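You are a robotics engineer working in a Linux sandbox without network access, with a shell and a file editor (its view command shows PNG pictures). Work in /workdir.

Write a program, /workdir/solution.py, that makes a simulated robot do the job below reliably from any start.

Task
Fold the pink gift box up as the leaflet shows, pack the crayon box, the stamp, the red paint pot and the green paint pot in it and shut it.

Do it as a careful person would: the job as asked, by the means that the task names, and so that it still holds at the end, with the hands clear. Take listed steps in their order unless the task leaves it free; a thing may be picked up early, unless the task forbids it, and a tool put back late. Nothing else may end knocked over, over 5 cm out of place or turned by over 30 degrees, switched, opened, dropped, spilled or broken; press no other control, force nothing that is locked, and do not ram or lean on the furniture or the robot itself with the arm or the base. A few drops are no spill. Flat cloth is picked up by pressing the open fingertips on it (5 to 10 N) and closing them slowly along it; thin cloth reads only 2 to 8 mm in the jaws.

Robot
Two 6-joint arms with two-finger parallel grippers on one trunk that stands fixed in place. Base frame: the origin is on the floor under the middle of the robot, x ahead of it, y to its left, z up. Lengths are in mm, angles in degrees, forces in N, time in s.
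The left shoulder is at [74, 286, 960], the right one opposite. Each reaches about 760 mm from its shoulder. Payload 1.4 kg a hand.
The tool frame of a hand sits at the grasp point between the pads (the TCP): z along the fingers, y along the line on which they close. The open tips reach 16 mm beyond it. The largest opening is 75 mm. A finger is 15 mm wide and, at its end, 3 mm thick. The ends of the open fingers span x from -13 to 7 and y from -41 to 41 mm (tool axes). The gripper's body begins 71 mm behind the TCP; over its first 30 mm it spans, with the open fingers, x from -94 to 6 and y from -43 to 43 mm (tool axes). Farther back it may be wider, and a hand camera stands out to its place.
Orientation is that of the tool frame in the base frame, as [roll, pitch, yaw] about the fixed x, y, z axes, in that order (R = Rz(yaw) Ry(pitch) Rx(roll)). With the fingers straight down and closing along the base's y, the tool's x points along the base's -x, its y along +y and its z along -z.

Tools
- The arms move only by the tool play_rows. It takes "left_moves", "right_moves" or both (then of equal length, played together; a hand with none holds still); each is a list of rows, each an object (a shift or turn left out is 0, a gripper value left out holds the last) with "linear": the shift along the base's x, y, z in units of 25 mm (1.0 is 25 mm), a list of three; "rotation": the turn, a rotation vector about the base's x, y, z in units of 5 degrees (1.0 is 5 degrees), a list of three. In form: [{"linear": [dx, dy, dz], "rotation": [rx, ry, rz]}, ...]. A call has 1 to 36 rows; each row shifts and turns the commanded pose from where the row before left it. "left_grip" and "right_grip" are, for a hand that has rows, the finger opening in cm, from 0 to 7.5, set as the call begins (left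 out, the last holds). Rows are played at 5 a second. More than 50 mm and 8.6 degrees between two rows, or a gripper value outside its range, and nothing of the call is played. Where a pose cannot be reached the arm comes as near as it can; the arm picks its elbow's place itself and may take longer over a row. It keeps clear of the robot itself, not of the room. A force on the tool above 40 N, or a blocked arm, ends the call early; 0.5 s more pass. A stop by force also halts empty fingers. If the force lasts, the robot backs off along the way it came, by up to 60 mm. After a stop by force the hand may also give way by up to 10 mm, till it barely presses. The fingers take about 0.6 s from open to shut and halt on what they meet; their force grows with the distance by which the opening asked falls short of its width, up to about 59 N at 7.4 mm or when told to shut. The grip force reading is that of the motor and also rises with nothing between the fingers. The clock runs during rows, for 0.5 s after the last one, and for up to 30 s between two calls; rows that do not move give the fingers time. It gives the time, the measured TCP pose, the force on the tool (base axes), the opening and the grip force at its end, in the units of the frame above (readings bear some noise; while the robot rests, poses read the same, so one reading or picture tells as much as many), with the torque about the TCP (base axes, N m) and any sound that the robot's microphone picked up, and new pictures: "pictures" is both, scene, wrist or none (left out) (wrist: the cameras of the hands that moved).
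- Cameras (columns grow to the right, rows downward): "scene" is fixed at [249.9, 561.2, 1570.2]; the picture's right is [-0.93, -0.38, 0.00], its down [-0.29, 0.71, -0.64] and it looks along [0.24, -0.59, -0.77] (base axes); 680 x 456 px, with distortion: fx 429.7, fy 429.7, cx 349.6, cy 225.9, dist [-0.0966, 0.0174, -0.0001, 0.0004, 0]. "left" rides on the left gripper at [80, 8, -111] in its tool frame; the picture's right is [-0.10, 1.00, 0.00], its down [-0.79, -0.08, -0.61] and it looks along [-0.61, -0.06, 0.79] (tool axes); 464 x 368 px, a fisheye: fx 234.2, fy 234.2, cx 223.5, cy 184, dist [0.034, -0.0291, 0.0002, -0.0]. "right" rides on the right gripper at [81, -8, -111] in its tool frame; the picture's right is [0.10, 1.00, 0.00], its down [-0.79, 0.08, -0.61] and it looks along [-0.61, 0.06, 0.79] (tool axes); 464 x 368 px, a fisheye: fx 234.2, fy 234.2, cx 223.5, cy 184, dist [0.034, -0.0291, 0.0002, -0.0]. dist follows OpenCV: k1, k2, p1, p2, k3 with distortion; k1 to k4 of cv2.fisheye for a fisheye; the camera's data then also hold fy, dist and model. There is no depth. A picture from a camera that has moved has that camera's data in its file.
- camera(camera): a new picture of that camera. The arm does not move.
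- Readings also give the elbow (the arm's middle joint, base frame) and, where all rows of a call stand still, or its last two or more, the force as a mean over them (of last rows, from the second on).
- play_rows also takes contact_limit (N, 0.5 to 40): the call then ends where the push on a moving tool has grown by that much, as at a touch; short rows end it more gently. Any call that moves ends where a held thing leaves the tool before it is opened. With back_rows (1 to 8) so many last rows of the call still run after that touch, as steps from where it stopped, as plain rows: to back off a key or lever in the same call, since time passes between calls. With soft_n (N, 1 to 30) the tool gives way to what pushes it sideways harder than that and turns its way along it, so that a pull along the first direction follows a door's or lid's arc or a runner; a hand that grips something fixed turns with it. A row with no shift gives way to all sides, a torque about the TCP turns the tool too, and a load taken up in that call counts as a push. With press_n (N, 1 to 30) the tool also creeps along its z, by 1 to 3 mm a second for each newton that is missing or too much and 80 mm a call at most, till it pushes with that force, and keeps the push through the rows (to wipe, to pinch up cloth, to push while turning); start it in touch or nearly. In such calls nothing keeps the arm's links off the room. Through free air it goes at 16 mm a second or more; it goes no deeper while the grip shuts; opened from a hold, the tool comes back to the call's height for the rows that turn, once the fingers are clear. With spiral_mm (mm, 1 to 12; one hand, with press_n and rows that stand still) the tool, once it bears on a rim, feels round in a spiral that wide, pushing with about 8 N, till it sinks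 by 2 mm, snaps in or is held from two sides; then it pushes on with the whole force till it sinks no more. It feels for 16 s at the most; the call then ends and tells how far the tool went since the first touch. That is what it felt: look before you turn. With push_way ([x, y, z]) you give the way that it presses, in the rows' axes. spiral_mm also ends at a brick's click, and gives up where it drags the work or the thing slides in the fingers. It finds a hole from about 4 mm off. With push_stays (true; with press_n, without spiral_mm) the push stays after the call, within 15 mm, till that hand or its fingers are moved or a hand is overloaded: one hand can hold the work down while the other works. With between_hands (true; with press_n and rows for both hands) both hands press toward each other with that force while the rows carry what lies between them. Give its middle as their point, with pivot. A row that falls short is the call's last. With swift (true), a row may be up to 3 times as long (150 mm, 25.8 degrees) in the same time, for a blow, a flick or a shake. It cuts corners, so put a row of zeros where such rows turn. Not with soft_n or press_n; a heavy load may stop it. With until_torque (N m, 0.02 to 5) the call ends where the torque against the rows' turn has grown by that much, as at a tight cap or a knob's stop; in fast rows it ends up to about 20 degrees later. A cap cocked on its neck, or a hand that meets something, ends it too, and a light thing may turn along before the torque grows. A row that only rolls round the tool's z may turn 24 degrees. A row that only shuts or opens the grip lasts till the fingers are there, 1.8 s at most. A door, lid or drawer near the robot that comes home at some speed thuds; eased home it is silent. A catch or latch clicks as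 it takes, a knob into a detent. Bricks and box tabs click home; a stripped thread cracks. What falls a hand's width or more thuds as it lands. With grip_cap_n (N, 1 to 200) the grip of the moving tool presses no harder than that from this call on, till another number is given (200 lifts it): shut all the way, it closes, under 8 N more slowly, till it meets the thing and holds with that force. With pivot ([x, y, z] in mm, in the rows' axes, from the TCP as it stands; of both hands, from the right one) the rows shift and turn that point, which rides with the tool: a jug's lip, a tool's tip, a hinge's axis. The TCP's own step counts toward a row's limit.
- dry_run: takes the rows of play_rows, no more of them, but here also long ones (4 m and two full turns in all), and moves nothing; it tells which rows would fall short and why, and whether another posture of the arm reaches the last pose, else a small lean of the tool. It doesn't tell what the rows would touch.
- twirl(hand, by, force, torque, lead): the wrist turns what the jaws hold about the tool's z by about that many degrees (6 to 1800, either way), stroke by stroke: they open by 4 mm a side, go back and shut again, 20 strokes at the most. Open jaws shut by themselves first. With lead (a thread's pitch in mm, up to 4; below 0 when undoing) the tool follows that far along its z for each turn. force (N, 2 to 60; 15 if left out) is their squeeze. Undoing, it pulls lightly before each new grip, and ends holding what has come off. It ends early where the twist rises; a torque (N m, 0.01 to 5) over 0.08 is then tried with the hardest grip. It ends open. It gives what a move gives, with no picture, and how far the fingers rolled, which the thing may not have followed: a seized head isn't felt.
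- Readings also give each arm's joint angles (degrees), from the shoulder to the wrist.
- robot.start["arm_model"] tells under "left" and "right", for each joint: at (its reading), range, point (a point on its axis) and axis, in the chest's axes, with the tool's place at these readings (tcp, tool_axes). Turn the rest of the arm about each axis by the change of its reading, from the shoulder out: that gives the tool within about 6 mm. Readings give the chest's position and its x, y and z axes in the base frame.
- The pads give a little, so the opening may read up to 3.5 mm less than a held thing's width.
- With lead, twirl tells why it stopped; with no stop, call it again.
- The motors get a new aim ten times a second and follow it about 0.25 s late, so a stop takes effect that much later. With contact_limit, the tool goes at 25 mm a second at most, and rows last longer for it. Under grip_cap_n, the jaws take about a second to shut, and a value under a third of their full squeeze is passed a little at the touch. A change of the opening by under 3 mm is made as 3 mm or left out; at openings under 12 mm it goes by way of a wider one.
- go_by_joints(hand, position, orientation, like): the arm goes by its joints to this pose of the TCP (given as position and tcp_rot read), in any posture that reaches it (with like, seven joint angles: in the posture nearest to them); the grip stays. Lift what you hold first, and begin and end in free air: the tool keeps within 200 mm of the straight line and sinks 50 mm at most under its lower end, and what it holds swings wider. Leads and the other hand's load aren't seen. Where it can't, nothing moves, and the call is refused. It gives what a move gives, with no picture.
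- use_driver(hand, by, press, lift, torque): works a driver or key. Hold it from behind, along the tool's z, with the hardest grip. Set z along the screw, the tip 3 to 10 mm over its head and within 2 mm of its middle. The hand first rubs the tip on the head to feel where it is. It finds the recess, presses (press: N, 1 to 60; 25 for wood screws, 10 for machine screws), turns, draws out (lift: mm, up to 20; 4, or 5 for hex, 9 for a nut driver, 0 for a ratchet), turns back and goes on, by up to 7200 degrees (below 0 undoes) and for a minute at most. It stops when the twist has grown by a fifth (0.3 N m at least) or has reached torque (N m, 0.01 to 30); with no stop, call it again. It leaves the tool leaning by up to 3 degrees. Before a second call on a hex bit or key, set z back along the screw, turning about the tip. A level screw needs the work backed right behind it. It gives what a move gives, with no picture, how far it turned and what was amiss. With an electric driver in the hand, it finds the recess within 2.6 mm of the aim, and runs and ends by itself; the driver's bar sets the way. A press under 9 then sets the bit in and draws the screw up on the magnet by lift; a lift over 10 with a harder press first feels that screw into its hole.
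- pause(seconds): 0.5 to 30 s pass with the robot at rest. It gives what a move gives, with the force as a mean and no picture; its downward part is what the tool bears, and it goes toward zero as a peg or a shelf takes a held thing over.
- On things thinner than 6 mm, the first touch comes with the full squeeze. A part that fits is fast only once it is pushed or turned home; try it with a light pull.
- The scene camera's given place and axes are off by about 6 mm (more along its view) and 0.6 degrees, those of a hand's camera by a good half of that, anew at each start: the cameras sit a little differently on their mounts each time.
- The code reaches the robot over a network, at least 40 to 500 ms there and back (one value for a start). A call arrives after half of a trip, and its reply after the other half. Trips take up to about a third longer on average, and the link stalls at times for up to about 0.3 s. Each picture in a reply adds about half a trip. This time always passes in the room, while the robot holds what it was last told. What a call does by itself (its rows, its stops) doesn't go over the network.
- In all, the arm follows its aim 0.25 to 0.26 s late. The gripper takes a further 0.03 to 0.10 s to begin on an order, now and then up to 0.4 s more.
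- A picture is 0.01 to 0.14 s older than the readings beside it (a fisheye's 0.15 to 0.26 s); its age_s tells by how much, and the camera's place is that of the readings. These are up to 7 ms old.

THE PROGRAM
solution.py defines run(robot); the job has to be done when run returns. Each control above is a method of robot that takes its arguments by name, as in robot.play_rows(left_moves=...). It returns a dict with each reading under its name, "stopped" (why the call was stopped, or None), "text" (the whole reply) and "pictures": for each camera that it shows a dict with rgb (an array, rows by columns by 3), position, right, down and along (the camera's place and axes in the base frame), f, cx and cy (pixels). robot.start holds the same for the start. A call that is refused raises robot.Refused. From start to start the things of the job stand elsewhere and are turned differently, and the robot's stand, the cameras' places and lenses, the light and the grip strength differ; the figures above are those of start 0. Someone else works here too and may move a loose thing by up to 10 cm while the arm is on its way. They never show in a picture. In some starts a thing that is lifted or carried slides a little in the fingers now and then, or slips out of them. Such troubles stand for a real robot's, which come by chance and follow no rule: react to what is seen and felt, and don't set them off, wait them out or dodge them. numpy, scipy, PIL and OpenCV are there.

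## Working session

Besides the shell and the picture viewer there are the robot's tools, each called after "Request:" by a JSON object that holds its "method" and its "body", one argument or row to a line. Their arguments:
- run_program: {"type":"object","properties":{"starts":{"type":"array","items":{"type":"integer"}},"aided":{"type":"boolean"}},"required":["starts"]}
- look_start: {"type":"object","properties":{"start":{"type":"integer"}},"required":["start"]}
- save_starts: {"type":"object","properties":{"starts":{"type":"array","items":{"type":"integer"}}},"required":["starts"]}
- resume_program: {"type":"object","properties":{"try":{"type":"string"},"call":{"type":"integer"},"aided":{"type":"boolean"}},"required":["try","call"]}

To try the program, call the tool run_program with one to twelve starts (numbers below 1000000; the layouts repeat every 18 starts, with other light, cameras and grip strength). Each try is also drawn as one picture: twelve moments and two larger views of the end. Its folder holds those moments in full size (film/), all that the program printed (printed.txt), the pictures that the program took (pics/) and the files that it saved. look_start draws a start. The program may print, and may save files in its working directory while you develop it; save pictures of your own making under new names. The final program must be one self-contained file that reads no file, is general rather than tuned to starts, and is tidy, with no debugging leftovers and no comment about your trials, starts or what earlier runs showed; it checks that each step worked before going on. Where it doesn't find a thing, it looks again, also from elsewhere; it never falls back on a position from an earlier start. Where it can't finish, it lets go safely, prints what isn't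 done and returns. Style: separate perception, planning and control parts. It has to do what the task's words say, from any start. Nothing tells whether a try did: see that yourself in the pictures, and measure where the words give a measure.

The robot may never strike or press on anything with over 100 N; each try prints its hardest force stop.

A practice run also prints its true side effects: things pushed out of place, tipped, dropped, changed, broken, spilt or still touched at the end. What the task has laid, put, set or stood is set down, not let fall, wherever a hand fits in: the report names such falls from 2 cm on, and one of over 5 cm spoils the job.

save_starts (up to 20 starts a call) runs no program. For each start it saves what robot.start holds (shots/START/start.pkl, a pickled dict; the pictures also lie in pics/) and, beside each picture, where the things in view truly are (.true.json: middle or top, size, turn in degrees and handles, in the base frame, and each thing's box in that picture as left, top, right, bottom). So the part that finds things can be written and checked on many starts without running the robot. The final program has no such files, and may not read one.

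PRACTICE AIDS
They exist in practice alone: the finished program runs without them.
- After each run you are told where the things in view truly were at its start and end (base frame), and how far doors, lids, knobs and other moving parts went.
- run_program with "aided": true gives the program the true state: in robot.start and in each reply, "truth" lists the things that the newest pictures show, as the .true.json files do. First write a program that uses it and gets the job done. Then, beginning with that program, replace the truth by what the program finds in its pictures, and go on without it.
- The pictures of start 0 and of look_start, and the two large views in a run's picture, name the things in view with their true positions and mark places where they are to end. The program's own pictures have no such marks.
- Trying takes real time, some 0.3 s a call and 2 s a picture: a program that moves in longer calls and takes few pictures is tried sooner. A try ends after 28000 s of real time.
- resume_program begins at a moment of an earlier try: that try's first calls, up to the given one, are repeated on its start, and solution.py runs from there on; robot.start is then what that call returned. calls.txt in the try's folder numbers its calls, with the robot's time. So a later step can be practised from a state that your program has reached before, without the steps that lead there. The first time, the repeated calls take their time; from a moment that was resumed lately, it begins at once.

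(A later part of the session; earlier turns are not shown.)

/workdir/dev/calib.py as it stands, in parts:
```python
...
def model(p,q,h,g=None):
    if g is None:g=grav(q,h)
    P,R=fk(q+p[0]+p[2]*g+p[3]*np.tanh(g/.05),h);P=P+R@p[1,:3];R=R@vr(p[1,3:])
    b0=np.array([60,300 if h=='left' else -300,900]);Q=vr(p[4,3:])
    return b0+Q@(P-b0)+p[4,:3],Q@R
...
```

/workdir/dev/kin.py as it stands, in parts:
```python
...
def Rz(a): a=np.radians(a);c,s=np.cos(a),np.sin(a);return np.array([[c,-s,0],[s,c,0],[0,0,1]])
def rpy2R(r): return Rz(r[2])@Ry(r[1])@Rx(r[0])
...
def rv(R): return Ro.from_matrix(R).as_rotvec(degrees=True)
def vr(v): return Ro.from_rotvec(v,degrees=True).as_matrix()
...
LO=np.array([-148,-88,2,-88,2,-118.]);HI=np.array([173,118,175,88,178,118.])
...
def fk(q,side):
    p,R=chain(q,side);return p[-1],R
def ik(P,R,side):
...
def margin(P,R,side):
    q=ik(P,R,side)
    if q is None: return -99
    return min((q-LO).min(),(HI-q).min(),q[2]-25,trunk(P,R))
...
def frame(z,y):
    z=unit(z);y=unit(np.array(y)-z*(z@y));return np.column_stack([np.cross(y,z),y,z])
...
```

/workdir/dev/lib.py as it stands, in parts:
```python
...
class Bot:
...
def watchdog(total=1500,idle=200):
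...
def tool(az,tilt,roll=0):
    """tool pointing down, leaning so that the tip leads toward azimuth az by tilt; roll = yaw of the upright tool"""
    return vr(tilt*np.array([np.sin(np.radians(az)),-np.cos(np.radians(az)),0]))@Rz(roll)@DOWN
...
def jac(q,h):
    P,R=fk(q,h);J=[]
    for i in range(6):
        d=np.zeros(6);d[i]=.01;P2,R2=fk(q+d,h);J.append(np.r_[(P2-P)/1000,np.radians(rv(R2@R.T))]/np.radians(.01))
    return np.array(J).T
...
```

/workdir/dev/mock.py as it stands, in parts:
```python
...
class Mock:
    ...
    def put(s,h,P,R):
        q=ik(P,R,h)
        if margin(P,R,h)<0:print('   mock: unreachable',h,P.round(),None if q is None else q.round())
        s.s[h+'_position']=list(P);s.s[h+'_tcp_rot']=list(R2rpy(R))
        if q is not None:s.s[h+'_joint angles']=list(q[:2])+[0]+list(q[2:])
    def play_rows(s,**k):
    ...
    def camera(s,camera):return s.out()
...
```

View /tmp/m.png

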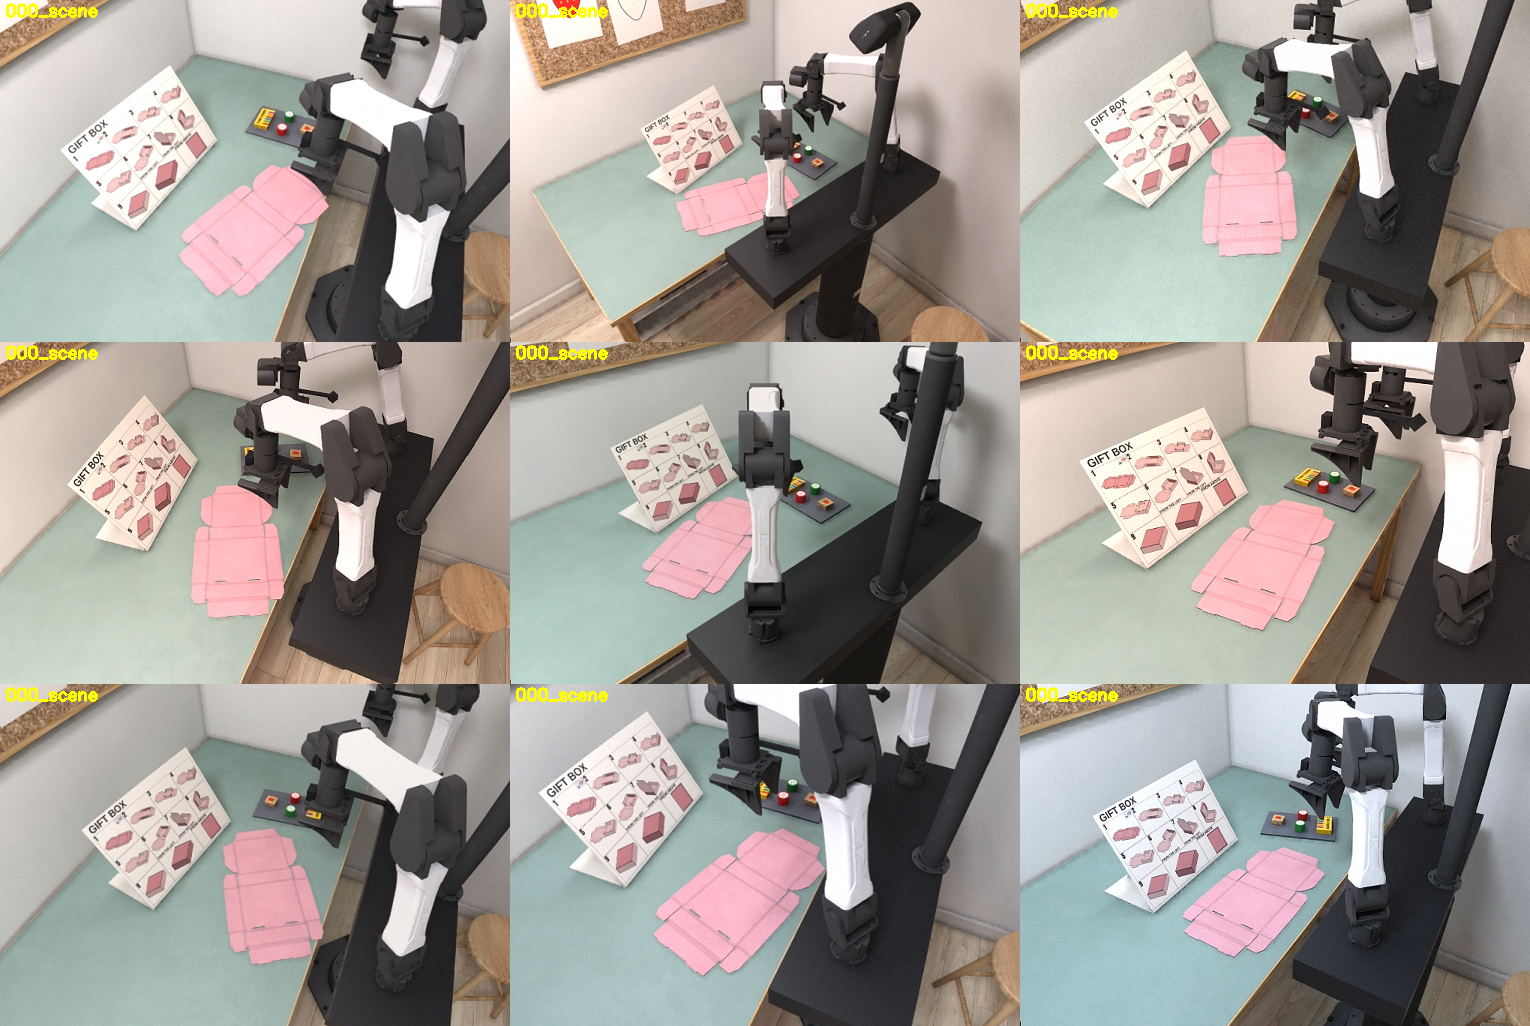

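```bash
cd /workdir/dev; timeout 100 python3 - <<'E'
import glob,pickle,numpy as np
from lib import *
np.set_printoptions(precision=2,suppress=True,linewidth=160)
D={'left':[],'right':[]}
for f in sorted(glob.glob('/workdir/runs/*/state.pkl')):
    for e in pickle.load(open(f,'rb')):
        L=e['last']
        for h in D:
            a=L[h+'_joint angles'];q=np.array(a[:2]+a[3:]);qc=ik(*e['cmd'][h],h)
            if qc is None:continue
            qm=ik(np.array(L[h+'_position']),rpy2R(L[h+'_tcp_rot']),h)
            t=-jac(q,h).T@np.r_[L[h+'_ft_force'],L[h+'_torque']]
            D[h].append(np.r_[qc-qm,t,np.linalg.norm(L[h+'_ft_force'])])
for h in D:
    A=np.unique(np.round(np.array(D[h]),2),axis=0);print(h,len(A))
    for j in range(6):
        x=np.radians(A[:,j]);y=A[:,6+j];ok=np.abs(x)>1e-3
        k=np.polyfit(x[ok],y[ok],1);r=y[ok]-np.polyval(k,x[ok])
        print(j,'k',k,'res',np.median(np.abs(r)),'range dq',A[:,j].min(),A[:,j].max(),'tau',y.min(),y.max())
    big=A[A[:,12]>12];print(big[::max(1,len(big)//12)])
E
```

```text
left 143
0 k [50.04 -0.15] res 0.1858375863615849 range dq -1.4 0.64 tau -1.56 0.8
1 k [53.15  0.61] res 0.6501119224276888 range dq -10.55 5.74 tau -1.9 7.29
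2 k [65.37  0.14] res 0.5250661901686531 range dq -2.91 2.45 tau -3.49 4.14
3 k [ 6.93 -0.29] res 0.43458199721501944 range dq -9.88 17.1 tau -4.37 1.56
4 k [7.88 0.04] res 0.10409795630590268 range dq -4.38 2.16 tau -0.93 0.63
5 k [ 4.63 -0.05] res 0.08801710535164986 range dq -1.92 5.69 tau -0.47 0.28
[[-1.4   5.26  1.38 -6.34 -3.48 -1.28 -1.56  6.75  2.24 -1.38 -0.53 -0.27 26.94]
 [-0.99  5.05  1.78 -6.63 -3.03 -0.71 -1.26  6.47  2.04 -1.64 -0.32 -0.24 24.83]
 [-0.83  5.52  1.9  -7.4  -3.28 -0.27 -1.3   6.56  2.17 -1.67 -0.31 -0.24 24.86]
 [-0.77  4.95  2.16 -6.85 -2.78 -0.53 -0.84  6.64  2.58 -1.44 -0.43 -0.21 23.49]
 [-0.65  3.55  1.22 -4.41 -2.44 -0.57 -0.97  4.67  2.12 -0.64 -0.23 -0.08 16.28]
 [-0.49  4.52  2.14 -7.47 -1.89 -0.61 -1.07  6.99  3.93 -0.63 -0.16 -0.04 22.35]
 [-0.47  5.16  1.86 -7.3  -2.57 -0.18 -0.71  6.52  2.64 -1.37 -0.29 -0.16 22.2 ]
 [-0.4   3.24  0.57 -3.54 -0.48 -1.19  0.13  2.35 -1.02 -2.44 -0.24 -0.38 12.75]
 [-0.38  3.36  1.31 -7.89 -0.59 -0.62 -0.75  3.78 -0.14 -2.69  0.18 -0.4  16.16]
 [-0.32  3.45  1.65 -8.   -0.32 -0.92 -0.26  5.17  2.31 -1.33 -0.05 -0.21 16.78]
 [-0.26  3.1   1.18 -8.07 -0.48 -0.65  0.07  4.23  1.3  -1.72 -0.1  -0.23 13.7 ]
 [-0.25  0.84 -0.25  3.1  -0.88  0.05 -0.37 -1.9  -3.49 -2.77  0.14 -0.47 13.82]
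 [-0.22  3.79  1.37 -4.71 -1.5  -0.23  0.18  4.8   1.91 -0.93 -0.53 -0.01 19.98]
 [-0.11  4.39 -0.98 -6.22 -0.47 -1.92 -1.2   4.23 -2.9  -4.37 -0.07  0.28 28.87]
 [-0.08  3.68  0.94 -6.9  -0.77  0.04 -0.63  3.86  0.73 -1.88  0.3  -0.21 13.75]
 [ 0.04  4.68  2.04 -8.68 -0.02 -0.35 -0.46  6.63  3.92 -0.64 -0.04 -0.06 21.02]
 [ 0.22  5.37  2.45 -7.1  -1.23  0.35  0.11  6.97  3.25 -1.27 -0.24  0.05 28.5 ]]
right 131
0 k [2.96 0.01] res 0.12344154323517358 range dq -0.15 0.06 tau -0.92 0.72
1 k [91.27  0.08] res 0.10919240567404127 range dq -0.09 3.37 tau -0.59 7.6
2 k [105.11  -0.59] res 0.4067119951726213 range dq -0.02 2.61 tau -1.76 4.98
3 k [-18.1   -0.06] res 0.10227257580159682 range dq -3.49 0.0 tau -1.8 1.69
4 k [-327.4   -0.6] res 0.022857142857142916 range dq -0.11 0.03 tau -0.29 0.42
5 k [ 3.36 -0.01] res 0.019436294806577558 range dq -0.7 0.03 tau -0.15 0.09
[[-0.07  3.07  2.61 -3.49  0.01 -0.68 -0.12  7.6   4.98  1.49  0.15  0.02 13.88]]
```

```bash
cd /workdir/dev
timeout 100 python3 - <<'E'
from lib import *
for cx in(370,410,440):
  for az,t,yaw in((90,30,0),(90,35,0),(75,30,0),(75,35,0),(90,30,170),(90,25,170),(80,30,-20),(80,35,-20)):
    R=tool(az,t,yaw);P=np.array([cx-10,230,743])-R@[0,0,16];q=ik(P,R,'right')
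    if q is None:print(cx,az,t,yaw,None);continue
    J=jac(q,'right');tau=J.T@np.r_[0,0,-25,np.cross(R@[0,0,.016],[0,0,-25])]
    qc=q+np.degrees(tau/[80,80,80,10,10,10]);Pc,Rc=fk(qc,'right')
    print(cx,az,t,yaw,q,'tau',tau,'dP',Pc-P,'dR',rv(Rc@R.T))
E
```

```text
370 90 30 0 [51.9 78.5 35.4 41.7 72.  55.8] tau [ 0.  14.6  8.1  1.9  2.1 -0.5] dP [ -49.6 -117.5 -138.1] dR [-28.2   6.5   0.8]
370 90 35 0 [51.  73.  49.2 29.2 68.9 56.5] tau [ 0.  14.5  8.2  2.2  2.2 -0.6] dP [ -56.3 -124.9 -142.5] dR [-30.    7.3   0.3]
370 75 30 0 [54.  70.5 50.8 30.3 79.7 56.6] tau [ 0.  14.6  8.4  2.4  1.5 -0.5] dP [ -62.6 -130.  -135.2] dR [-29.6  10.1   1. ]
370 75 35 0 [53.5 66.3 62.1 18.5 77.8 57.1] tau [ 0.  14.6  8.6  2.8  1.6 -0.6] dP [ -70.6 -139.7 -140.2] dR [-31.7  11.4   0.8]
370 90 30 170 [  60.1   62.6   67.2   23.6   75.5 -106.5] tau [-0.  14.7  8.9  3.2  0.1  0.5] dP [ -83.6 -149.8 -136.5] dR [-31.2  17.9  -3.1]
370 90 25 170 [  60.8   66.3   57.5   34.1   78.1 -106.8] tau [-0.  14.7  8.7  2.8 -0.1  0.5] dP [ -77.6 -137.2 -131.7] dR [-28.5  16.8  -2.5]
370 80 30 -20 [52.6 69.4 55.3 28.2 76.7 75.8] tau [-0.  14.6  8.4  2.5  1.9 -0.5] dP [ -63.8 -133.1 -140.1] dR [-30.9   9.6   0.9]
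370 80 35 -20 [52.  66.3 64.7 17.3 74.4 76.4] tau [ 0.  14.6  8.5  2.9  1.9 -0.6] dP [ -70.8 -140.3 -145.7] dR [-32.8  10.8   0.5]
410 90 30 0 None
410 90 35 0 None
410 75 30 0 [50.7 84.1 23.  45.1 78.1 53.7] tau [ 0.  15.1  8.6  2.3  1.6 -0.5] dP [ -65.2 -122.5 -144.8] dR [-29.   11.2   0.9]
410 75 35 0 [50.1 74.3 45.5 27.7 76.1 54.2] tau [ 0.  15.1  8.8  2.7  1.7 -0.6] dP [ -75.3 -133.7 -149.1] dR [-31.1  12.6   0.7]
410 90 30 170 [  56.3   68.6   54.9   30.8   73.9 -110. ] tau [ 0.  15.2  9.1  3.2  0.2  0.5] dP [ -91.2 -145.7 -145. ] dR [-30.8  19.3  -3.2]
410 90 25 170 [  57.2   73.9   42.    42.7   76.8 -110.3] tau [-0.  15.2  8.9  2.7  0.   0.5] dP [ -84.3 -133.  -140.6] dR [-28.2  18.2  -2.6]
410 80 30 -20 [49.4 80.  33.4 40.1 75.2 72.9] tau [-0.  15.1  8.6  2.4  1.9 -0.5] dP [ -67.1 -126.4 -149.4] dR [-30.3  10.6   0.9]
410 80 35 -20 [48.7 73.9 48.7 26.5 72.7 73.5] tau [-0.  15.1  8.7  2.8  2.  -0.6] dP [ -75.2 -134.2 -154.5] dR [-32.1  11.9   0.5]
440 90 30 0 None
440 90 35 0 None
440 75 30 0 None
440 75 35 0 None
440 90 30 170 [  53.7   75.2   41.4   38.5   72.8 -112.4] tau [ 0.  15.7  9.3  3.1  0.3  0.5] dP [ -95.7 -141.8 -152.5] dR [-30.5  20.4  -3.3]
440 90 25 170 None
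440 80 30 -20 None
440 80 35 -20 [46.4 85.1 25.7 39.  71.5 71.5] tau [ 0.  15.5  8.9  2.6  2.1 -0.6] dP [ -76.2 -128.2 -162.7] dR [-31.7  12.7   0.5]
```

```bash
cd /workdir/dev; cat > core.py <<'E'
import numpy as np,pickle,time,glob
from lib import watchdog,Bot,tool,jac
from calib import *
np.set_printoptions(precision=1,suppress=True,linewidth=170)
K=np.array([80,80,80,10,10,10.]);UP=np.array([0,0,1.]);TIPP=np.array([0,0,16.])
def cs(a):a=np.radians(a);return np.cos(a),np.sin(a)
class Rig:
    def __init__(s,robot,total=1500,cal='/workdir/dev/cal11.pkl'):
        watchdog(total);s.r=robot;s.last=robot.start;s.truth={};s.n=0;s.log=[];s.note(robot.start)
        s.cal={h:v[0] for h,v in pickle.load(open(cal,'rb')).items()}
        s.cmd={h:s.read(h) for h in s.cal};s.c=s.B=None
        if robot.start['t']>0:s.restore()
    def save(s):
        L=s.last;s.log.append(dict(t=L['t'],key=(L['left_position'],L['right_position']),cmd=dict(s.cmd),box=(s.c,s.B),truth=dict(s.truth),cal=s.cal))
        pickle.dump(s.log,open('rig.pkl','wb'))
    def restore(s):
        L=s.last;best=None
        for f in sorted(glob.glob('/workdir/runs/*/rig.pkl')):
            for e in pickle.load(open(f,'rb')):
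                d=abs(e['t']-L['t'])*.3+np.abs(np.array(e['key'])-(L['left_position'],L['right_position'])).max()
                if best is None or d<=best[0]+1e-6:best=(d,e,f)
        s.cmd=dict(best[1]['cmd']);s.c,s.B=best[1]['box'];s.truth={**best[1]['truth'],**s.truth};s.cal=best[1]['cal'];print('restored %.1f'%best[0],best[2][14:17])
    def note(s,r):
        Bot.beat=time.time()
        if 'left_position' in r:s.last=r
        for x in r.get('truth') or []:s.truth[x['name']]=x
    def read(s,h):return np.array(s.last[h+'_position']),rpy2R(s.last[h+'_tcp_rot'])
    def q(s,h):
        q=ik(*s.read(h),h);a=s.last[h+'_joint angles'];a=np.array(a[:2]+a[3:])
        return a if q is None or np.abs(q-a).max()>1 else q
    def true(s,h):return model(s.cal[h],s.q(h),h)
    def gap(s,h):return s.last[h+'_finger_gap']
    def aim(s,h,P,R,F=None,at=None):
        C,CR=np.array(P,float),R
        for _ in range(3):
            q=ik(C,CR,h)
            if q is None:print('NO IK',h,P);return C,CR
            T,TR=model(s.cal[h],q,h);C=C+(P-T);CR=R@TR.T@CR
        q=ik(C,CR,h)
        if q is None:print('NO IK',h,P);return C,CR
        if F is not None:q=q+np.degrees(jac(q,h).T@np.r_[F,np.cross((at-P)/1000,F)]/K)
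        if min((q-LO).min(),(HI-q).min())<0:print('LIMIT',h,q)
        return fk(q,h)
    def at(s,h,X,Rb,p=TIPP,F=None):
        R=s.B@Rb;W=s.c+s.B@np.array(X,float)
        return s.aim(h,W-R@np.array(p,float),R,None if F is None else s.B@np.array(F,float),W)
    def go(s,left=None,right=None,step=30,ang=8,lg=None,rg=None,still=0,**kw):
        W={h:(list(w) if isinstance(w,list) else [w]) for h,w in(('left',left),('right',right)) if w is not None}
        m=max(len(w) for w in W.values());n=[1]*m
        for h,w in W.items():
            w+=[w[-1]]*(m-len(w));P,R=s.cmd[h]
            for i,(P1,R1) in enumerate(w):
                n[i]=max(n[i],int(np.ceil(max(np.linalg.norm(P1-P)/step,np.linalg.norm(rv(R1@R.T))/ang))));P,R=P1,R1
        rows={}
        for h,w in W.items():
            P,R=s.cmd[h];rows[h]=[]
            for (P1,R1),k in zip(w,n):
                rows[h]+=[{'linear':((P1-P)/k/25).tolist(),'rotation':(rv(R1@R.T)/k/5).tolist()}]*k;P,R=P1,R1
            rows[h]+=[{'linear':[0,0,0]}]*still
        for i in range(0,sum(n)+still,36):
            a={h+'_moves':r[i:i+36] for h,r in rows.items()}
            if lg is not None:a['left_grip']=lg/10
            if rg is not None:a['right_grip']=rg/10
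            r=s.r.play_rows(**a,**kw);s.note(r)
            odd=[l[:200] for l in r['text'].split('\n') if 'reach' in l or 'short' in l]
            if r['stopped'] or odd:
                print('STOP',r['stopped'],odd)
                for h in W:s.cmd[h]=s.read(h)
                s.save();return r
        for h,w in W.items():s.cmd[h]=w[-1]
        s.save();return r
    def mv(s,h,way,g=None,**kw):
        if g is not None:kw[h[0]+'g']=g
        return s.go(**{h:way},**kw)
    def tip(s,h,p=TIPP):
        P,R=s.true(h);return s.B.T@(P+R@np.array(p,float)-s.c)
    def rot(s,h):return s.B.T@s.true(h)[1]
    def st(s,tag,h,p=TIPP):
        print(tag,h[0],'tip',s.tip(h,p),'z',np.degrees(np.arcsin(s.rot(h)[:2,2])),'F',s.B.T@np.array(s.last[h+'_ft_force']),'gap',s.gap(h),'gf',s.last[h+'_gripper_force'],'t%.0f'%s.last['t'])
    def snap(s,*cams):
        out={}
        for c in cams:r=s.r.camera(camera=c);s.note(r);out[c]=r['pictures'][c]
        pickle.dump({'pics':out,'last':{k:v for k,v in s.last.items() if k!='pictures'},'truth':dict(s.truth),'cal':s.cal},open('snap%03d.pkl'%s.n,'wb'));s.n+=1
        s.save();return out
    def box(s):
        b=s.truth['pink gift box'];s.c=np.array(b['centre']);s.c[2]=740;s.B=Rz(b['yaw']-180);s.save()
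    def ang(s,k):return s.truth['pink gift box '+k]['now']
    def see(s,tag,*cams):
        old=s.truth;s.truth={};s.snap(*(cams or['scene']));new=s.truth;s.truth={**old,**new}
        b=s.truth['pink gift box'];ab=lambda k:''.join(w[0] for w in k.split()[3:]) if len(k.split())>4 else k.split()[3]
        print('  SEE',s.n-1,tag,'box',b['centre'][:3] if 'pink gift box' in new else '?',b['yaw'],b['tilt'],' '.join('%s=%.1f'%(ab(k),v['now']) for k,v in new.items() if 'now' in v and abs(v['now'])>0.5))
class Hinge:
    def __init__(s,O,u,depth,name=None):
        s.O=np.array([O[0],O[1],1.3]);s.u=np.array([u[0],u[1],0.]);s.a=np.cross(s.u,UP);s.d=depth;s.name=name
    def pt(s,r,th):c,n=cs(th);return s.O+r*(c*s.u+n*UP)
    def nrm(s,th):c,n=cs(th);return c*UP-n*s.u
    def tool(s,lean,sy):return vr(lean*s.a)@frame(-UP,sy*s.u)
def hold(b,h,X,R,F=25,g=0):
    X=np.array([X[0],X[1],2.6])
    b.mv(h,[b.at(h,X+[0,0,70],R),b.at(h,X+[0,0,12],R)],g=g,step=45)
    b.mv(h,[b.at(h,X,R)]+[b.at(h,X,R,F=[0,0,-F*k]) for k in(.1,.25,.5,.75,1)],still=1,step=25);b.st('hold',h)
def unhold(b,h,dz=70):
    X=b.tip(h);R=b.rot(h);X[2]=2.6
    b.mv(h,[b.at(h,X,R,F=[0,0,-k]) for k in(12,6,2)]+[b.at(h,X+[0,0,10],R),b.at(h,X+[0,0,dz],R)],step=35)
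def pinch(b,h,H,sy,th0,lean,cap,F=27,v=False):
    """sy: +1 when the tool's y points outward"""
    out=np.array([0,sy*37.5,16.]);inn=out*[1,-1,1];R=H.tool(-1.5,sy)
    E=H.O+H.u*(H.d*cs(th0)[0]+5);E[2]=0;M=E-37.5*H.u+1.3*UP
    b.mv(h,[b.at(h,M+UP*(30+H.d*cs(th0)[1]),R),b.at(h,M+UP*8,R)],g=75,step=45,grip_cap_n=200)
    b.mv(h,[b.at(h,M,R)]+[b.at(h,M,R,F=-UP*F*k) for k in(.15,.5,1)],step=20,still=1)
    if v:b.st('press',h,out)
    b.mv(h,b.cmd[h],g=0,grip_cap_n=cap,still=1)
    if v:b.st('sq',h,(0,sy*b.gap(h)/2,16))
    inn=np.array([0,-sy*b.gap(h)/2,16.]);I=b.tip(h,inn);I[2]=2.6
    b.mv(h,[b.at(h,I,H.tool(l,sy),inn,F=-UP*F) for l in np.linspace(0,lean,7)],step=49)
    if v:b.st('lean',h,inn);b.see('lean',h)
    b.mv(h,[b.at(h,I,H.tool(lean,sy),inn,F=-UP*F/3),b.at(h,I+UP*8+H.u*8,H.tool(lean*.6,sy),inn),b.at(h,I+UP*55+H.u*8,H.tool(0,sy),inn)],g=75,step=49,grip_cap_n=200)
def sweep(b,h,H,sy,th0,M=0.2,end=180,g=56,v=False):
    out=np.array([0,sy*g/2,16.]);R=H.tool(0,sy);E=H.pt(H.d,th0);S=E+H.u*7;S[2]=max(4.5,E[2]-12)
    b.mv(h,[b.at(h,S+UP*45,R,out),b.at(h,S,R,out)],g=g,still=1)
    if v:b.st('down',h,out)
    drop=E[2]-S[2];way=[b.at(h,S-H.u*7,R,out,F=-H.u*M/H.d*1e3*1.2)];ths=np.arange(th0+8,end+.1,8.)
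    for th in ths:
        if th<=90:X=H.pt(H.d,th)-UP*np.interp(th,[th0,90],[drop,.3*H.d]);F=(-H.u*1.25+UP*.5*cs(th)[0])*M/H.d*1e3
        else:r=H.d*.68;X=H.pt(r,th)-1.3*H.nrm(th);X[2]=max(X[2],5);F=H.nrm(th)*M/r*1e3*np.interp(th,[120,180],[1,1.8])
        way.append(b.at(h,X,R,out,F=F))
    k=4 if v else 99
    for i in range(0,len(way),k):
        b.mv(h,way[i:i+k],step=12)
        if v:b.st('sweep%d'%ths[min(i+k-2,len(ths)-1)],h,out);b.see('',h)
    b.mv(h,[b.at(h,X+UP*12,R,out),b.at(h,H.O+UP*70+H.u*5,R,out)],step=20)
E
cat > ../solution.py <<'E'
import sys
sys.path.insert(0,'/workdir/dev')
from core import *
def run(robot):
    b=Rig(robot,900);h='left';b.see('start','scene','left');b.box()
    R=tool(0,0,-90);G=np.array([0,100,2.6])
    b.mv(h,[b.at(h,G+[0,0,60],R),b.at(h,G+[0,0,8],R)],step=45)
    b.mv(h,[b.at(h,G,R),b.at(h,G,R,F=[0,0,-8])],still=1);b.st('down',h)
    c0=b.c.copy();way=[]
    for k in np.linspace(0,1,7):
        b.c=c0+k*(np.array([405,285,740])-c0);way.append(b.at(h,G,R,F=[0,2.5,-8]))
    b.mv(h,way+[b.at(h,G,R,F=[0,0,-4])],still=1);b.st('dragged',h)
    b.mv(h,b.at(h,G+[0,0,100],R));b.see('dragged','left');b.box()
    b.mv('right',b.at('right',[0,-200,150],tool(90,20,90)),step=45)
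    hold(b,'right',(0,-55),tool(90,27,168));b.see('hold','scene');b.box()
    H=Hinge((-86.5,35),(-1,0),45.3)
    pinch(b,h,H,1,0,20,16,v=True);b.see('p1',h);b.box()
    pinch(b,h,H,1,b.ang('right side'),24,17,v=True);b.see('p2',h);b.box()
    b.st('hold','right')
E
cd ..; timeout 60 python3 dev/mock.py 11 | tail -30
```

```text
   mock: unreachable left [364. 297. 833.] [   6.    6.  135.   35.   93. -151.]
   mock: unreachable left [360. 287. 830.] [   8.    5.  137.   34.   93. -158.]
   mock: unreachable left [356. 276. 827.] [   9.    5.  139.   33.   93. -165.]
   mock: unreachable left [351. 266. 824.] [  10.    4.  140.   32.   93. -172.]
   mock: unreachable left [347. 255. 820.] [  11.    4.  141.   31.   93. -178.]
   mock: unreachable left [343. 245. 817.] [ 12.   4. 142.  30.  93. 175.]
   mock: unreachable left [338. 235. 814.] [ 13.   4. 143.  29.  93. 168.]
   mock: unreachable left [334. 224. 811.] [ 14.   5. 143.  28.  93. 162.]
   mock: unreachable left [330. 214. 808.] [ 15.   6. 143.  27.  93. 155.]
   mock: unreachable left [325. 203. 805.] [ 17.   6. 143.  26.  92. 149.]
   mock: unreachable left [321. 193. 802.] [ 18.   7. 143.  25.  92. 142.]
   mock: unreachable left [317. 183. 798.] [ 20.   9. 142.  25.  92. 136.]
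   mock: unreachable left [312. 172. 795.] [ 21.  10. 141.  24.  92. 129.]
   mock: unreachable left [308. 162. 792.] [ 23.  11. 140.  24.  92. 123.]
press l tip [-194.6   80.6  -20.2] z [-8.7 10.5] F [-0.2 -0.4  0. ] gap 75.0 gf 0.1 t24
sq l tip [-157.5   80.5  -26. ] z [-8.7 10.5] F [-0.2 -0.4  0. ] gap 0.0 gf 0.1 t24
   mock: unreachable left [199. 232. 740.] [ 19.  13. 159.  16.  97. 111.]
   mock: unreachable left [211. 229. 739.] [ 17.  15. 156.  18.  97. 110.]
lean l tip [-132.8  100.5  -26.7] z [-12.8   6.5] F [-0.2 -0.4  0. ] gap 0.0 gf 0.1 t26
  SEE 3 lean box [401.0, 124.0, 741.0] -179.0 0 
  SEE 4 p1 box [401.0, 124.0, 741.0] -179.0 0 
press l tip [-194.6   80.6  -20.2] z [-8.7 10.5] F [-0.2 -0.4  0. ] gap 75.0 gf 0.1 t31
sq l tip [-157.5   80.5  -26. ] z [-8.7 10.5] F [-0.2 -0.4  0. ] gap 0.0 gf 0.1 t32
   mock: unreachable left [199. 232. 740.] [ 19.  13. 159.  16.  97. 111.]
   mock: unreachable left [213. 229. 739.] [ 17.  16. 155.  18.  96. 110.]
lean l tip [-120.4   98.2  -32.3] z [-13.9   6. ] F [-0.2 -0.4  0. ] gap 0.0 gf 0.1 t34
  SEE 5 lean box [401.0, 124.0, 741.0] -179.0 0 
  SEE 6 p2 box [401.0, 124.0, 741.0] -179.0 0 
hold r tip [ -95.2 -161.6  -93.3] z [-16.6   6.1] F [ 0.1 -0.3 -0.8] gap 0.0 gf 0.0 t35
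MOCK DONE calls 25 t 35.3
```

```bash
cd /workdir/dev; python3 - <<'E'
s=open('core.py').read()
s=s.replace("""        m=max(len(w) for w in W.values());n=[1]*m
""","""        for h,w in W.items():
            P,R=s.cmd[h];P1,R1=w[0];q0,q1=ik(P,R,h),ik(P1,R1,h)
            if q0 is not None and q1 is not None and abs(q1[5]-q0[5])>100:W[h]=[(P+k*(P1-P),fk(q0+k*(q1-q0),h)[1]) for k in(1/3,2/3)]+w
        m=max(len(w) for w in W.values());n=[1]*m
""")
open('core.py','w').write(s)
E
cd ..; sed -i 's/R=tool(0,0,-90);G/R=tool(0,0,90);G/' solution.py; timeout 60 python3 dev/mock.py 11 | tail -30
```

```text
LIMIT right [  43.3   54.1  103.6   33.3   73.6 -120. ]
   mock: unreachable right [404.  56. 757.] [  43.   46.   98.   19.   70. -123.]
   mock: unreachable right [396.  46. 745.] [  43.   46.   99.   21.   70. -122.]
   mock: unreachable right [390.  39. 737.] [  43.   47.   99.   22.   70. -122.]
   mock: unreachable right [383.  32. 728.] [  43.   48.  100.   23.   71. -122.]
   mock: unreachable right [372.  19. 716.] [  43.   49.  100.   25.   71. -122.]
   mock: unreachable right [361.   6. 704.] [  43.   50.  101.   26.   72. -121.]
   mock: unreachable right [349.  -7. 693.] [  43.   51.  102.   28.   72. -121.]
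   mock: unreachable right [337. -20. 683.] [  43.   52.  102.   30.   73. -121.]
   mock: unreachable right [325. -34. 675.] [  43.   53.  103.   32.   73. -120.]
   mock: unreachable right [313. -47. 667.] [  43.   54.  104.   33.   74. -120.]
   mock: unreachable right [313. -47. 667.] [  43.   54.  104.   33.   74. -120.]
hold r tip [ -95.2 -161.6  -93.3] z [-16.6   6.1] F [ 0.1 -0.3 -0.8] gap 0.0 gf 0.0 t16
  SEE 2 hold box [401.0, 124.0, 741.0] -179.0 0 
press l tip [-194.6   80.6  -20.2] z [-8.7 10.5] F [-0.2 -0.4  0. ] gap 75.0 gf 0.1 t20
sq l tip [-157.5   80.5  -26. ] z [-8.7 10.5] F [-0.2 -0.4  0. ] gap 0.0 gf 0.1 t21
   mock: unreachable left [199. 232. 740.] [ 19.  13. 159.  16.  97. 111.]
   mock: unreachable left [211. 229. 739.] [ 17.  15. 156.  18.  97. 110.]
lean l tip [-132.8  100.5  -26.7] z [-12.8   6.5] F [-0.2 -0.4  0. ] gap 0.0 gf 0.1 t23
  SEE 3 lean box [401.0, 124.0, 741.0] -179.0 0 
  SEE 4 p1 box [401.0, 124.0, 741.0] -179.0 0 
press l tip [-194.6   80.6  -20.2] z [-8.7 10.5] F [-0.2 -0.4  0. ] gap 75.0 gf 0.1 t28
sq l tip [-157.5   80.5  -26. ] z [-8.7 10.5] F [-0.2 -0.4  0. ] gap 0.0 gf 0.1 t28
   mock: unreachable left [199. 232. 740.] [ 19.  13. 159.  16.  97. 111.]
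   mock: unreachable left [213. 229. 739.] [ 17.  16. 155.  18.  96. 110.]
lean l tip [-120.4   98.2  -32.3] z [-13.9   6. ] F [-0.2 -0.4  0. ] gap 0.0 gf 0.1 t31
  SEE 5 lean box [401.0, 124.0, 741.0] -179.0 0 
  SEE 6 p2 box [401.0, 124.0, 741.0] -179.0 0 
hold r tip [ -95.2 -161.6  -93.3] z [-16.6   6.1] F [ 0.1 -0.3 -0.8] gap 0.0 gf 0.0 t32
MOCK DONE calls 25 t 32.099999999999994
```

```bash
cd /workdir; sed -i 's/tool(90,27,168)/tool(90,27,165)/' solution.py
```

```text
(no output)
```

Request:
{"method": "run_program", "body": {
  "starts": [11],
  "aided": true
}}

```text
start 11: the program ran to its end; ended at 53 s after 25 calls; force stops 0; side effects: gift box is still touched; picture: runs/030_start11/film.png
truly, at the start (base frame, mm): pink gift box middle [401.0, 124.0, 741.0], turned -179.0 degrees; crayon box middle [475.0, -313.0, 757.0], turned -88.0 degrees; pink gift box inside top [402.0, 122.0, 743.0], turned -179.0 degrees; stamp middle [310.0, -309.0, 758.0], turned -97.0 degrees; red paint pot middle [394.0, -273.0, 763.0], turned -111.0 degrees; green paint pot middle [392.0, -349.0, 763.0], turned -71.0 degrees; pink gift box right back ear middle [295.0, 23.0, 741.0], turned to 0.0 degrees (shut 90.0, open 0.0); pink gift box right side middle [292.0, 122.0, 741.0], turned to 0.0 degrees (shut 90.0, open 0.0); goods board middle [390.0, -311.0, 744.0], turned -91.0 degrees; pink gift box right lid wing middle [307.0, -74.0, 741.0], turned to 0.0 degrees (shut 90.0, open 0.0); pink gift box back wall middle [404.0, 25.0, 741.0], turned to -0.0 degrees (shut 90.0, open 0.0); pink gift box lid flap middle [408.0, -158.0, 741.0], turned to 0.0 degrees (shut 90.0, open 0.0); pink gift box lid middle [406.0, -69.0, 741.0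], turned to 0.0 degrees (shut 90.0, open 0.0); pink gift box right front ear middle [290.0, 223.0, 741.0], turned to -0.0 degrees (shut 90.0, open 0.0); pink gift box front wall middle [399.0, 223.0, 741.0], turned to -0.0 degrees (shut 90.0, open 0.0); pink gift box wall top middle [398.0, 249.0, 741.0], turned to -0.0 degrees (shut 90.0, open 0.0)
truly, at the end (base frame, mm): pink gift box middle [407.0, 232.0, 741.0], turned -178.0 degrees; pink gift box inside top [407.0, 231.0, 743.0], turned -178.0 degrees; stamp middle [310.0, -309.0, 758.0], turned -97.0 degrees; pink gift box back wall middle [411.0, 133.0, 741.0], turned to 0.0 degrees (shut 90.0, open 0.0); pink gift box right side middle [299.0, 228.0, 750.0], turned to 21.5 degrees (shut 90.0, open 0.0); pink gift box right front ear middle [296.0, 330.0, 750.0], turned to 0.0 degrees (shut 90.0, open 0.0); pink gift box right back ear middle [303.0, 130.0, 750.0], turned to 0.0 degrees (shut 90.0, open 0.0); pink gift box left back ear middle [519.0, 138.0, 742.0], turned to 0.0 degrees (shut 90.0, open 0.0); pink gift box lid middle [414.0, 39.0, 741.0], turned to -0.0 degrees (shut 90.0, open 0.0); pink gift box left side middle [516.0, 237.0, 742.0], turned to 0.1 degrees (shut 90.0, open 0.0); pink gift box front wall middle [403.0, 332.0, 742.0], turned to 0.0 degrees (shut 90.0, open 0.0); pink gift box right lid wing middle [315.0, 33.0, 742.0], turned to 0.0 degrees (shut 90.0, open 0.0); pink gift box wall top middle [402.0, 358.0, 742.0], turned to -0.0 degrees (shut 90.0, open 0.0); pink gift box left lid wing middle [513.0, 40.0, 742.0], turned to 0.0 degrees (shut 90.0, open 0.0); pink gift box inner wall middle [401.0, 383.0, 742.0], turned to 0.0 degrees (shut 90.0, open 0.0); pink gift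 box left front ear middle [512.0, 338.0, 742.0], turned to 0.0 degrees (shut 90.0, open 0.0)
truly, parts that move: pink gift box right back ear turns from 90 (shut) to 0 (open) degrees: 0 at the start, 0 to 0 on the way, 0 at the end; pink gift box right side turns from 90 (shut) to 0 (open) degrees: 0 at the start, 0 to 48.7 on the way, 21.5 at the end; pink gift box right lid wing turns from 90 (shut) to 0 (open) degrees: 0 at the start, 0 to 0 on the way, 0 at the end; pink gift box back wall turns from 90 (shut) to 0 (open) degrees: -0 at the start, -0 to -0 on the way, 0 at the end; pink gift box lid flap turns from 90 (shut) to 0 (open) degrees: 0 at the start, 0 to 0 on the way, 0 at the end; pink gift box lid turns from 90 (shut) to 0 (open) degrees: 0 at the start, 0 to 0 on the way, -0 at the end; pink gift box right front ear turns from 90 (shut) to 0 (open) degrees: -0 at the start, -0 to -0 on the way, 0 at the end; pink gift box front wall turns from 90 (shut) to 0 (open) degrees: -0 at the start, -0 to -0 on the way, 0 at the end
  SEE 0 start box [401.0, 124.0, 741.0] -179.0 0 
down l tip [ -1.5 100.6   3.3] z [-0.1  0.4] F [ 1.1 -0.8  8.9] gap 74.8 gf 0.1 t6
dragged l tip [-2.2 94.   4.4] z [ 0.  -1.2] F [-3.7 -2.5  3.6] gap 75.0 gf 0.0 t9
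  SEE 1 dragged box [406.0, 231.0, 742.0] -178.0 0 
STOP stopped in row 11 (right hand): the arm was blocked (hand on something outside); the commanded pose is now the measured one []
hold r tip [  0.3 -57.6   1.2] z [ 0.4 26.5] F [ 1.3  0.2 -0.3] gap 0.0 gf 40.7 t21
  SEE 2 hold box [407.0, 232.0, 741.0] -178.0 0 
press l tip [-141.4   34.    -1. ] z [ 0.6 -0.7] F [-2.3  1.  26.4] gap 74.8 gf 0.1 t26
sq l tip [-136.7   34.5   -1.6] z [ 0.9 -0.6] F [-2.4  0.4 24.4] gap 70.0 gf 15.0 t32
lean l tip [-60.8  33.3   0. ] z [-18.6  -0.5] F [ 1.6  2.4 24. ] gap 65.4 gf 8.4 t34
  SEE 3 lean box [407.0, 232.0, 741.0] -178.0 0 rs=31.7
  SEE 4 p1 box [407.0, 232.0, 741.0] -178.0 0 rs=11.2
press l tip [-141.7   34.    -1.3] z [ 0.4 -0.6] F [-1.6  1.1 26.3] gap 74.8 gf 0.2 t41
sq l tip [-136.6   34.7   -2. ] z [ 0.9 -0.7] F [-3.3 -0.3 25.9] gap 69.2 gf 14.5 t47
lean l tip [-59.1  34.6  -1. ] z [-22.4  -0.8] F [ 1.5 -0.7 24.7] gap 58.2 gf 7.0 t50
  SEE 5 lean box [407.0, 232.0, 741.0] -178.0 0 rs=47.4
  SEE 6 p2 box [407.0, 232.0, 741.0] -178.0 0 rs=21.5
hold r tip [ -2.2 -59.8   0.7] z [ 0.2 26. ] F [-0.1  0.6  1.2] gap 0.0 gf 41.1 t52
```

```bash
cd /workdir; cat runs/030_start11/calls.txt | cut -c1-150; cd dev; timeout 60 python3 - <<'E'
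from core import *
class R0:
    start=pickle.load(open('/workdir/shots/11/start.pkl','rb'))
b=Rig(R0);b.c=np.array([406,231,740.]);b.B=Rz(2);h='right';R=tool(90,27,165);X=np.array([0,-55,2.6])
P0,Q0=b.at(h,X,R);P,Q=b.at(h,X+[0,0,12],R);n=0
for k in(0,.1,.25,.5,.75,1):
    P1,Q1=b.at(h,X,R,F=[0,0,-25*k]);n+=int(np.ceil(max(np.linalg.norm(P1-P)/25,np.linalg.norm(rv(Q1@Q.T))/8)));P,Q=P1,Q1
    print(k,n,np.linalg.norm(P1-P0),np.linalg.norm(rv(Q1@Q0.T)),ik(P1,Q1,h)-ik(P0,Q0,h))
h='left';R=tool(0,0,90);X=np.array([-98,35,2.6]);P0,Q0=b.at(h,X,R);P1,Q1=b.at(h,X,R,F=[0,0,-27]);print(np.linalg.norm(P1-P0),np.linalg.norm(rv(Q1@Q0.T)),ik(P1,Q1,h)-ik(P0,Q0,h))
E
```

```text
1 0.2 s camera
2 0.8 s camera
3 4.6 s play_rows
4 6.1 s play_rows
5 8.8 s play_rows
6 10.5 s play_rows
7 10.8 s camera
8 14.3 s play_rows
9 17.6 s play_rows
10 21.2 s play_rows
11 21.6 s camera
12 23.7 s play_rows
13 26.0 s play_rows
14 32.0 s play_rows
15 34.3 s play_rows
16 34.7 s camera
17 36.8 s play_rows
18 37.1 s camera
19 38.6 s play_rows
20 40.9 s play_rows
21 47.0 s play_rows
22 49.5 s play_rows
23 49.9 s camera
24 52.1 s play_rows
25 52.5 s camera
0 1 0.0 0.0 [0. 0. 0. 0. 0. 0.]
0.1 2 20.447577610158014 3.1823182344219485 [-0.   1.   0.6  1.5  0.2  0.3]
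0.25 4 50.700411406391126 7.953922311794038 [-0.   2.5  1.5  3.7  0.6  0.7]
0.5 6 99.89336171680833 15.901372214349653 [-0.   5.1  3.   7.4  1.1  1.3]
0.75 8 147.3738861059312 23.841917375425773 [-0.   7.6  4.5 11.   1.7  2. ]
1 10 192.94666399465666 31.775116503611684 [-0.  10.1  6.  14.7  2.3  2.7]
55.511672647251835 10.773447112321204 [-0.   4.4  2.8  1.6  6.2 -0.2]
```

View /workdir/runs/030_start11/film.png

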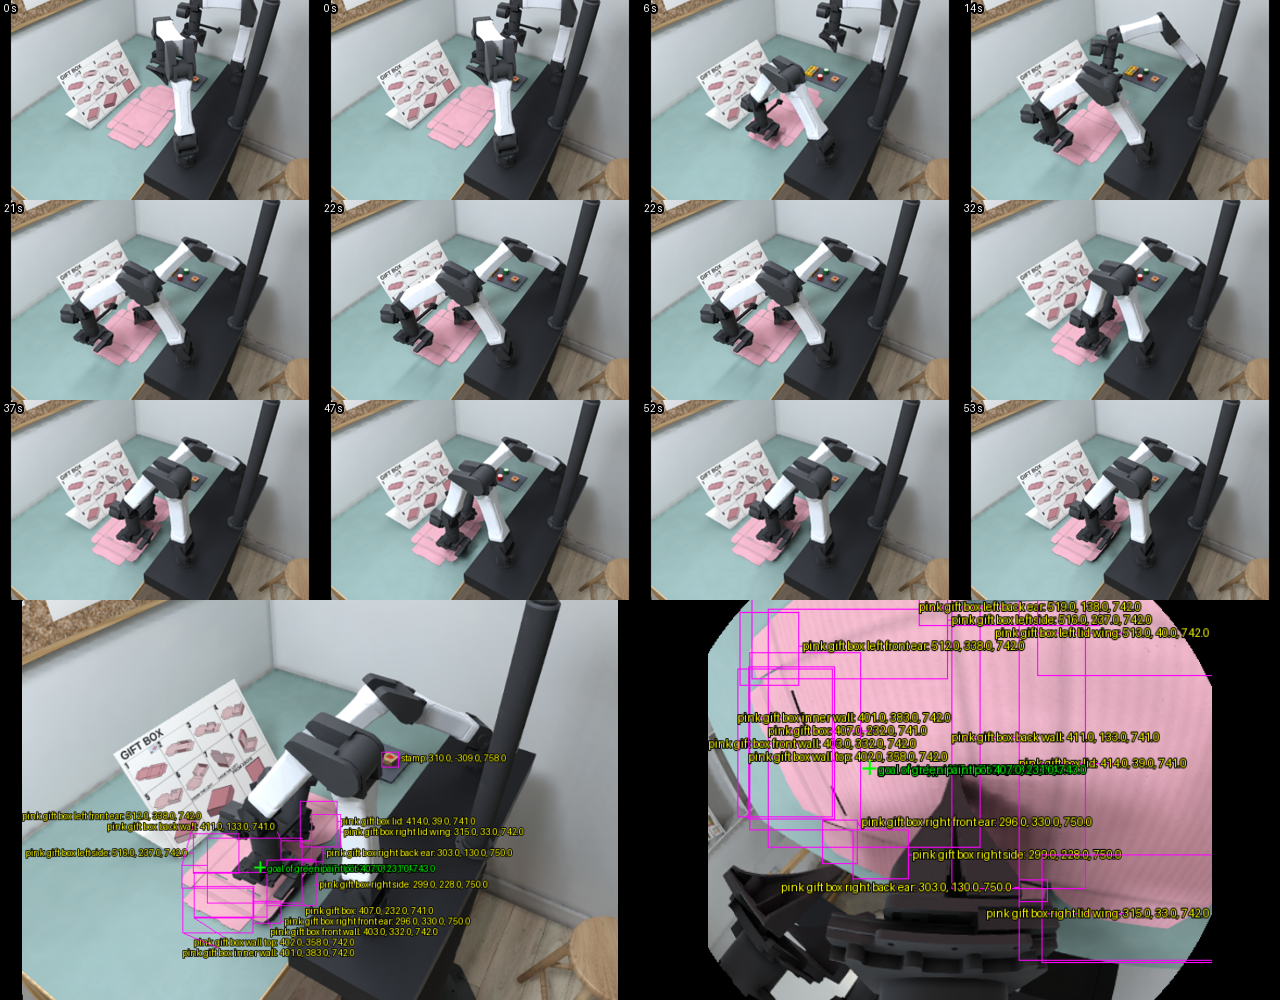

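```bash
cd /workdir; cat > solution.py <<'E'
import sys
sys.path.insert(0,'/workdir/dev')
from core import *
def run(robot):
    b=Rig(robot,900);h='right';R=tool(90,27,165);X=np.array([-2,-59,2.6]);good=10
    for F in(10,13,15,17,19,21,23):
        r=b.mv(h,b.at(h,X,R,F=[0,0,-F]),still=2,step=25);b.st('F%d'%F,h)
        if r['stopped']:b.mv(h,b.at(h,X,R,F=[0,0,-good]),still=2,step=25);b.st('again',h);break
        good=F
    h='left';H=Hinge((-86.5,35),(-1,0),45.3)
    sweep(b,h,H,1,21.5,v=True);b.see('swept',h);b.st('hold','right')
E
timeout 60 python3 dev/mock.py 11 | tail -3
```

```text
Traceback (most recent call last):
  File "/workdir/dev/mock.py", line 38, in <module>
    os.makedirs('/tmp/mock',exist_ok=True);os.chdir('/tmp/mock');r=Mock(int(sys.argv[1])%18);m.run(r);print('MOCK DONE calls',r.n,'t',r.s['t'])
                                                                                             ~~~~~^^^
  File "/workdir/solution.py", line 7, in run
    r=b.mv(h,b.at(h,X,R,F=[0,0,-F]),still=2,step=25);b.st('F%d'%F,h)
             ~~~~^^^^^^^^^^^^^^^^^^
  File "/workdir/dev/core.py", line 45, in at
    R=s.B@Rb;W=s.c+s.B@np.array(X,float)
      ~~~^~~
ValueError: matmul: Input operand 0 does not have enough dimensions (has 0, gufunc core with signature (n?,k),(k,m?)->(n?,m?) requires 1)
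```

```bash
cd /workdir; python3 - <<'E'
s=open('dev/mock.py').read()
s=s.replace("r=Mock(int(sys.argv[1])%18);m.run(r)","""r=Mock(int(sys.argv[1])%18)
    if len(sys.argv)>2:
        import glob;log=pickle.load(open(glob.glob('/workdir/runs/%03d_*/rig.pkl'%int(sys.argv[2]))[0],'rb'))
        e=log[-1] if len(sys.argv)<4 else min(log,key=lambda e:abs(e['t']-float(sys.argv[3])))
        for h,P in zip(('left','right'),e['key']):r.put(h,np.array(P),e['cmd'][h][1])
        r.s['t']=e['t'];r.s['truth']=list(e['truth'].values());r.start=dict(r.s)
    m.run(r)""")
s=s.replace("if margin(P,R,h)<0:print('   mock: unreachable',h,P.round(),None if q is None else q.round())","if margin(P,R,h)<0 and s.n!=getattr(s,'said',-1):s.said=s.n;print('   mock: unreachable',s.n,h,P.round(),None if q is None else q.round())")
open('dev/mock.py','w').write(s)
E
cat > dev/m.sh <<'E'
#!/bin/bash
cd /workdir; timeout 60 python3 dev/mock.py "$@" 2>&1 | grep -v -e ' tip \[' -e '  SEE ' | tail -12
E
chmod +x dev/m.sh; dev/m.sh 11 30
```

```text
restored 0.0 030
MOCK DONE calls 20 t 71.30000000000001
```

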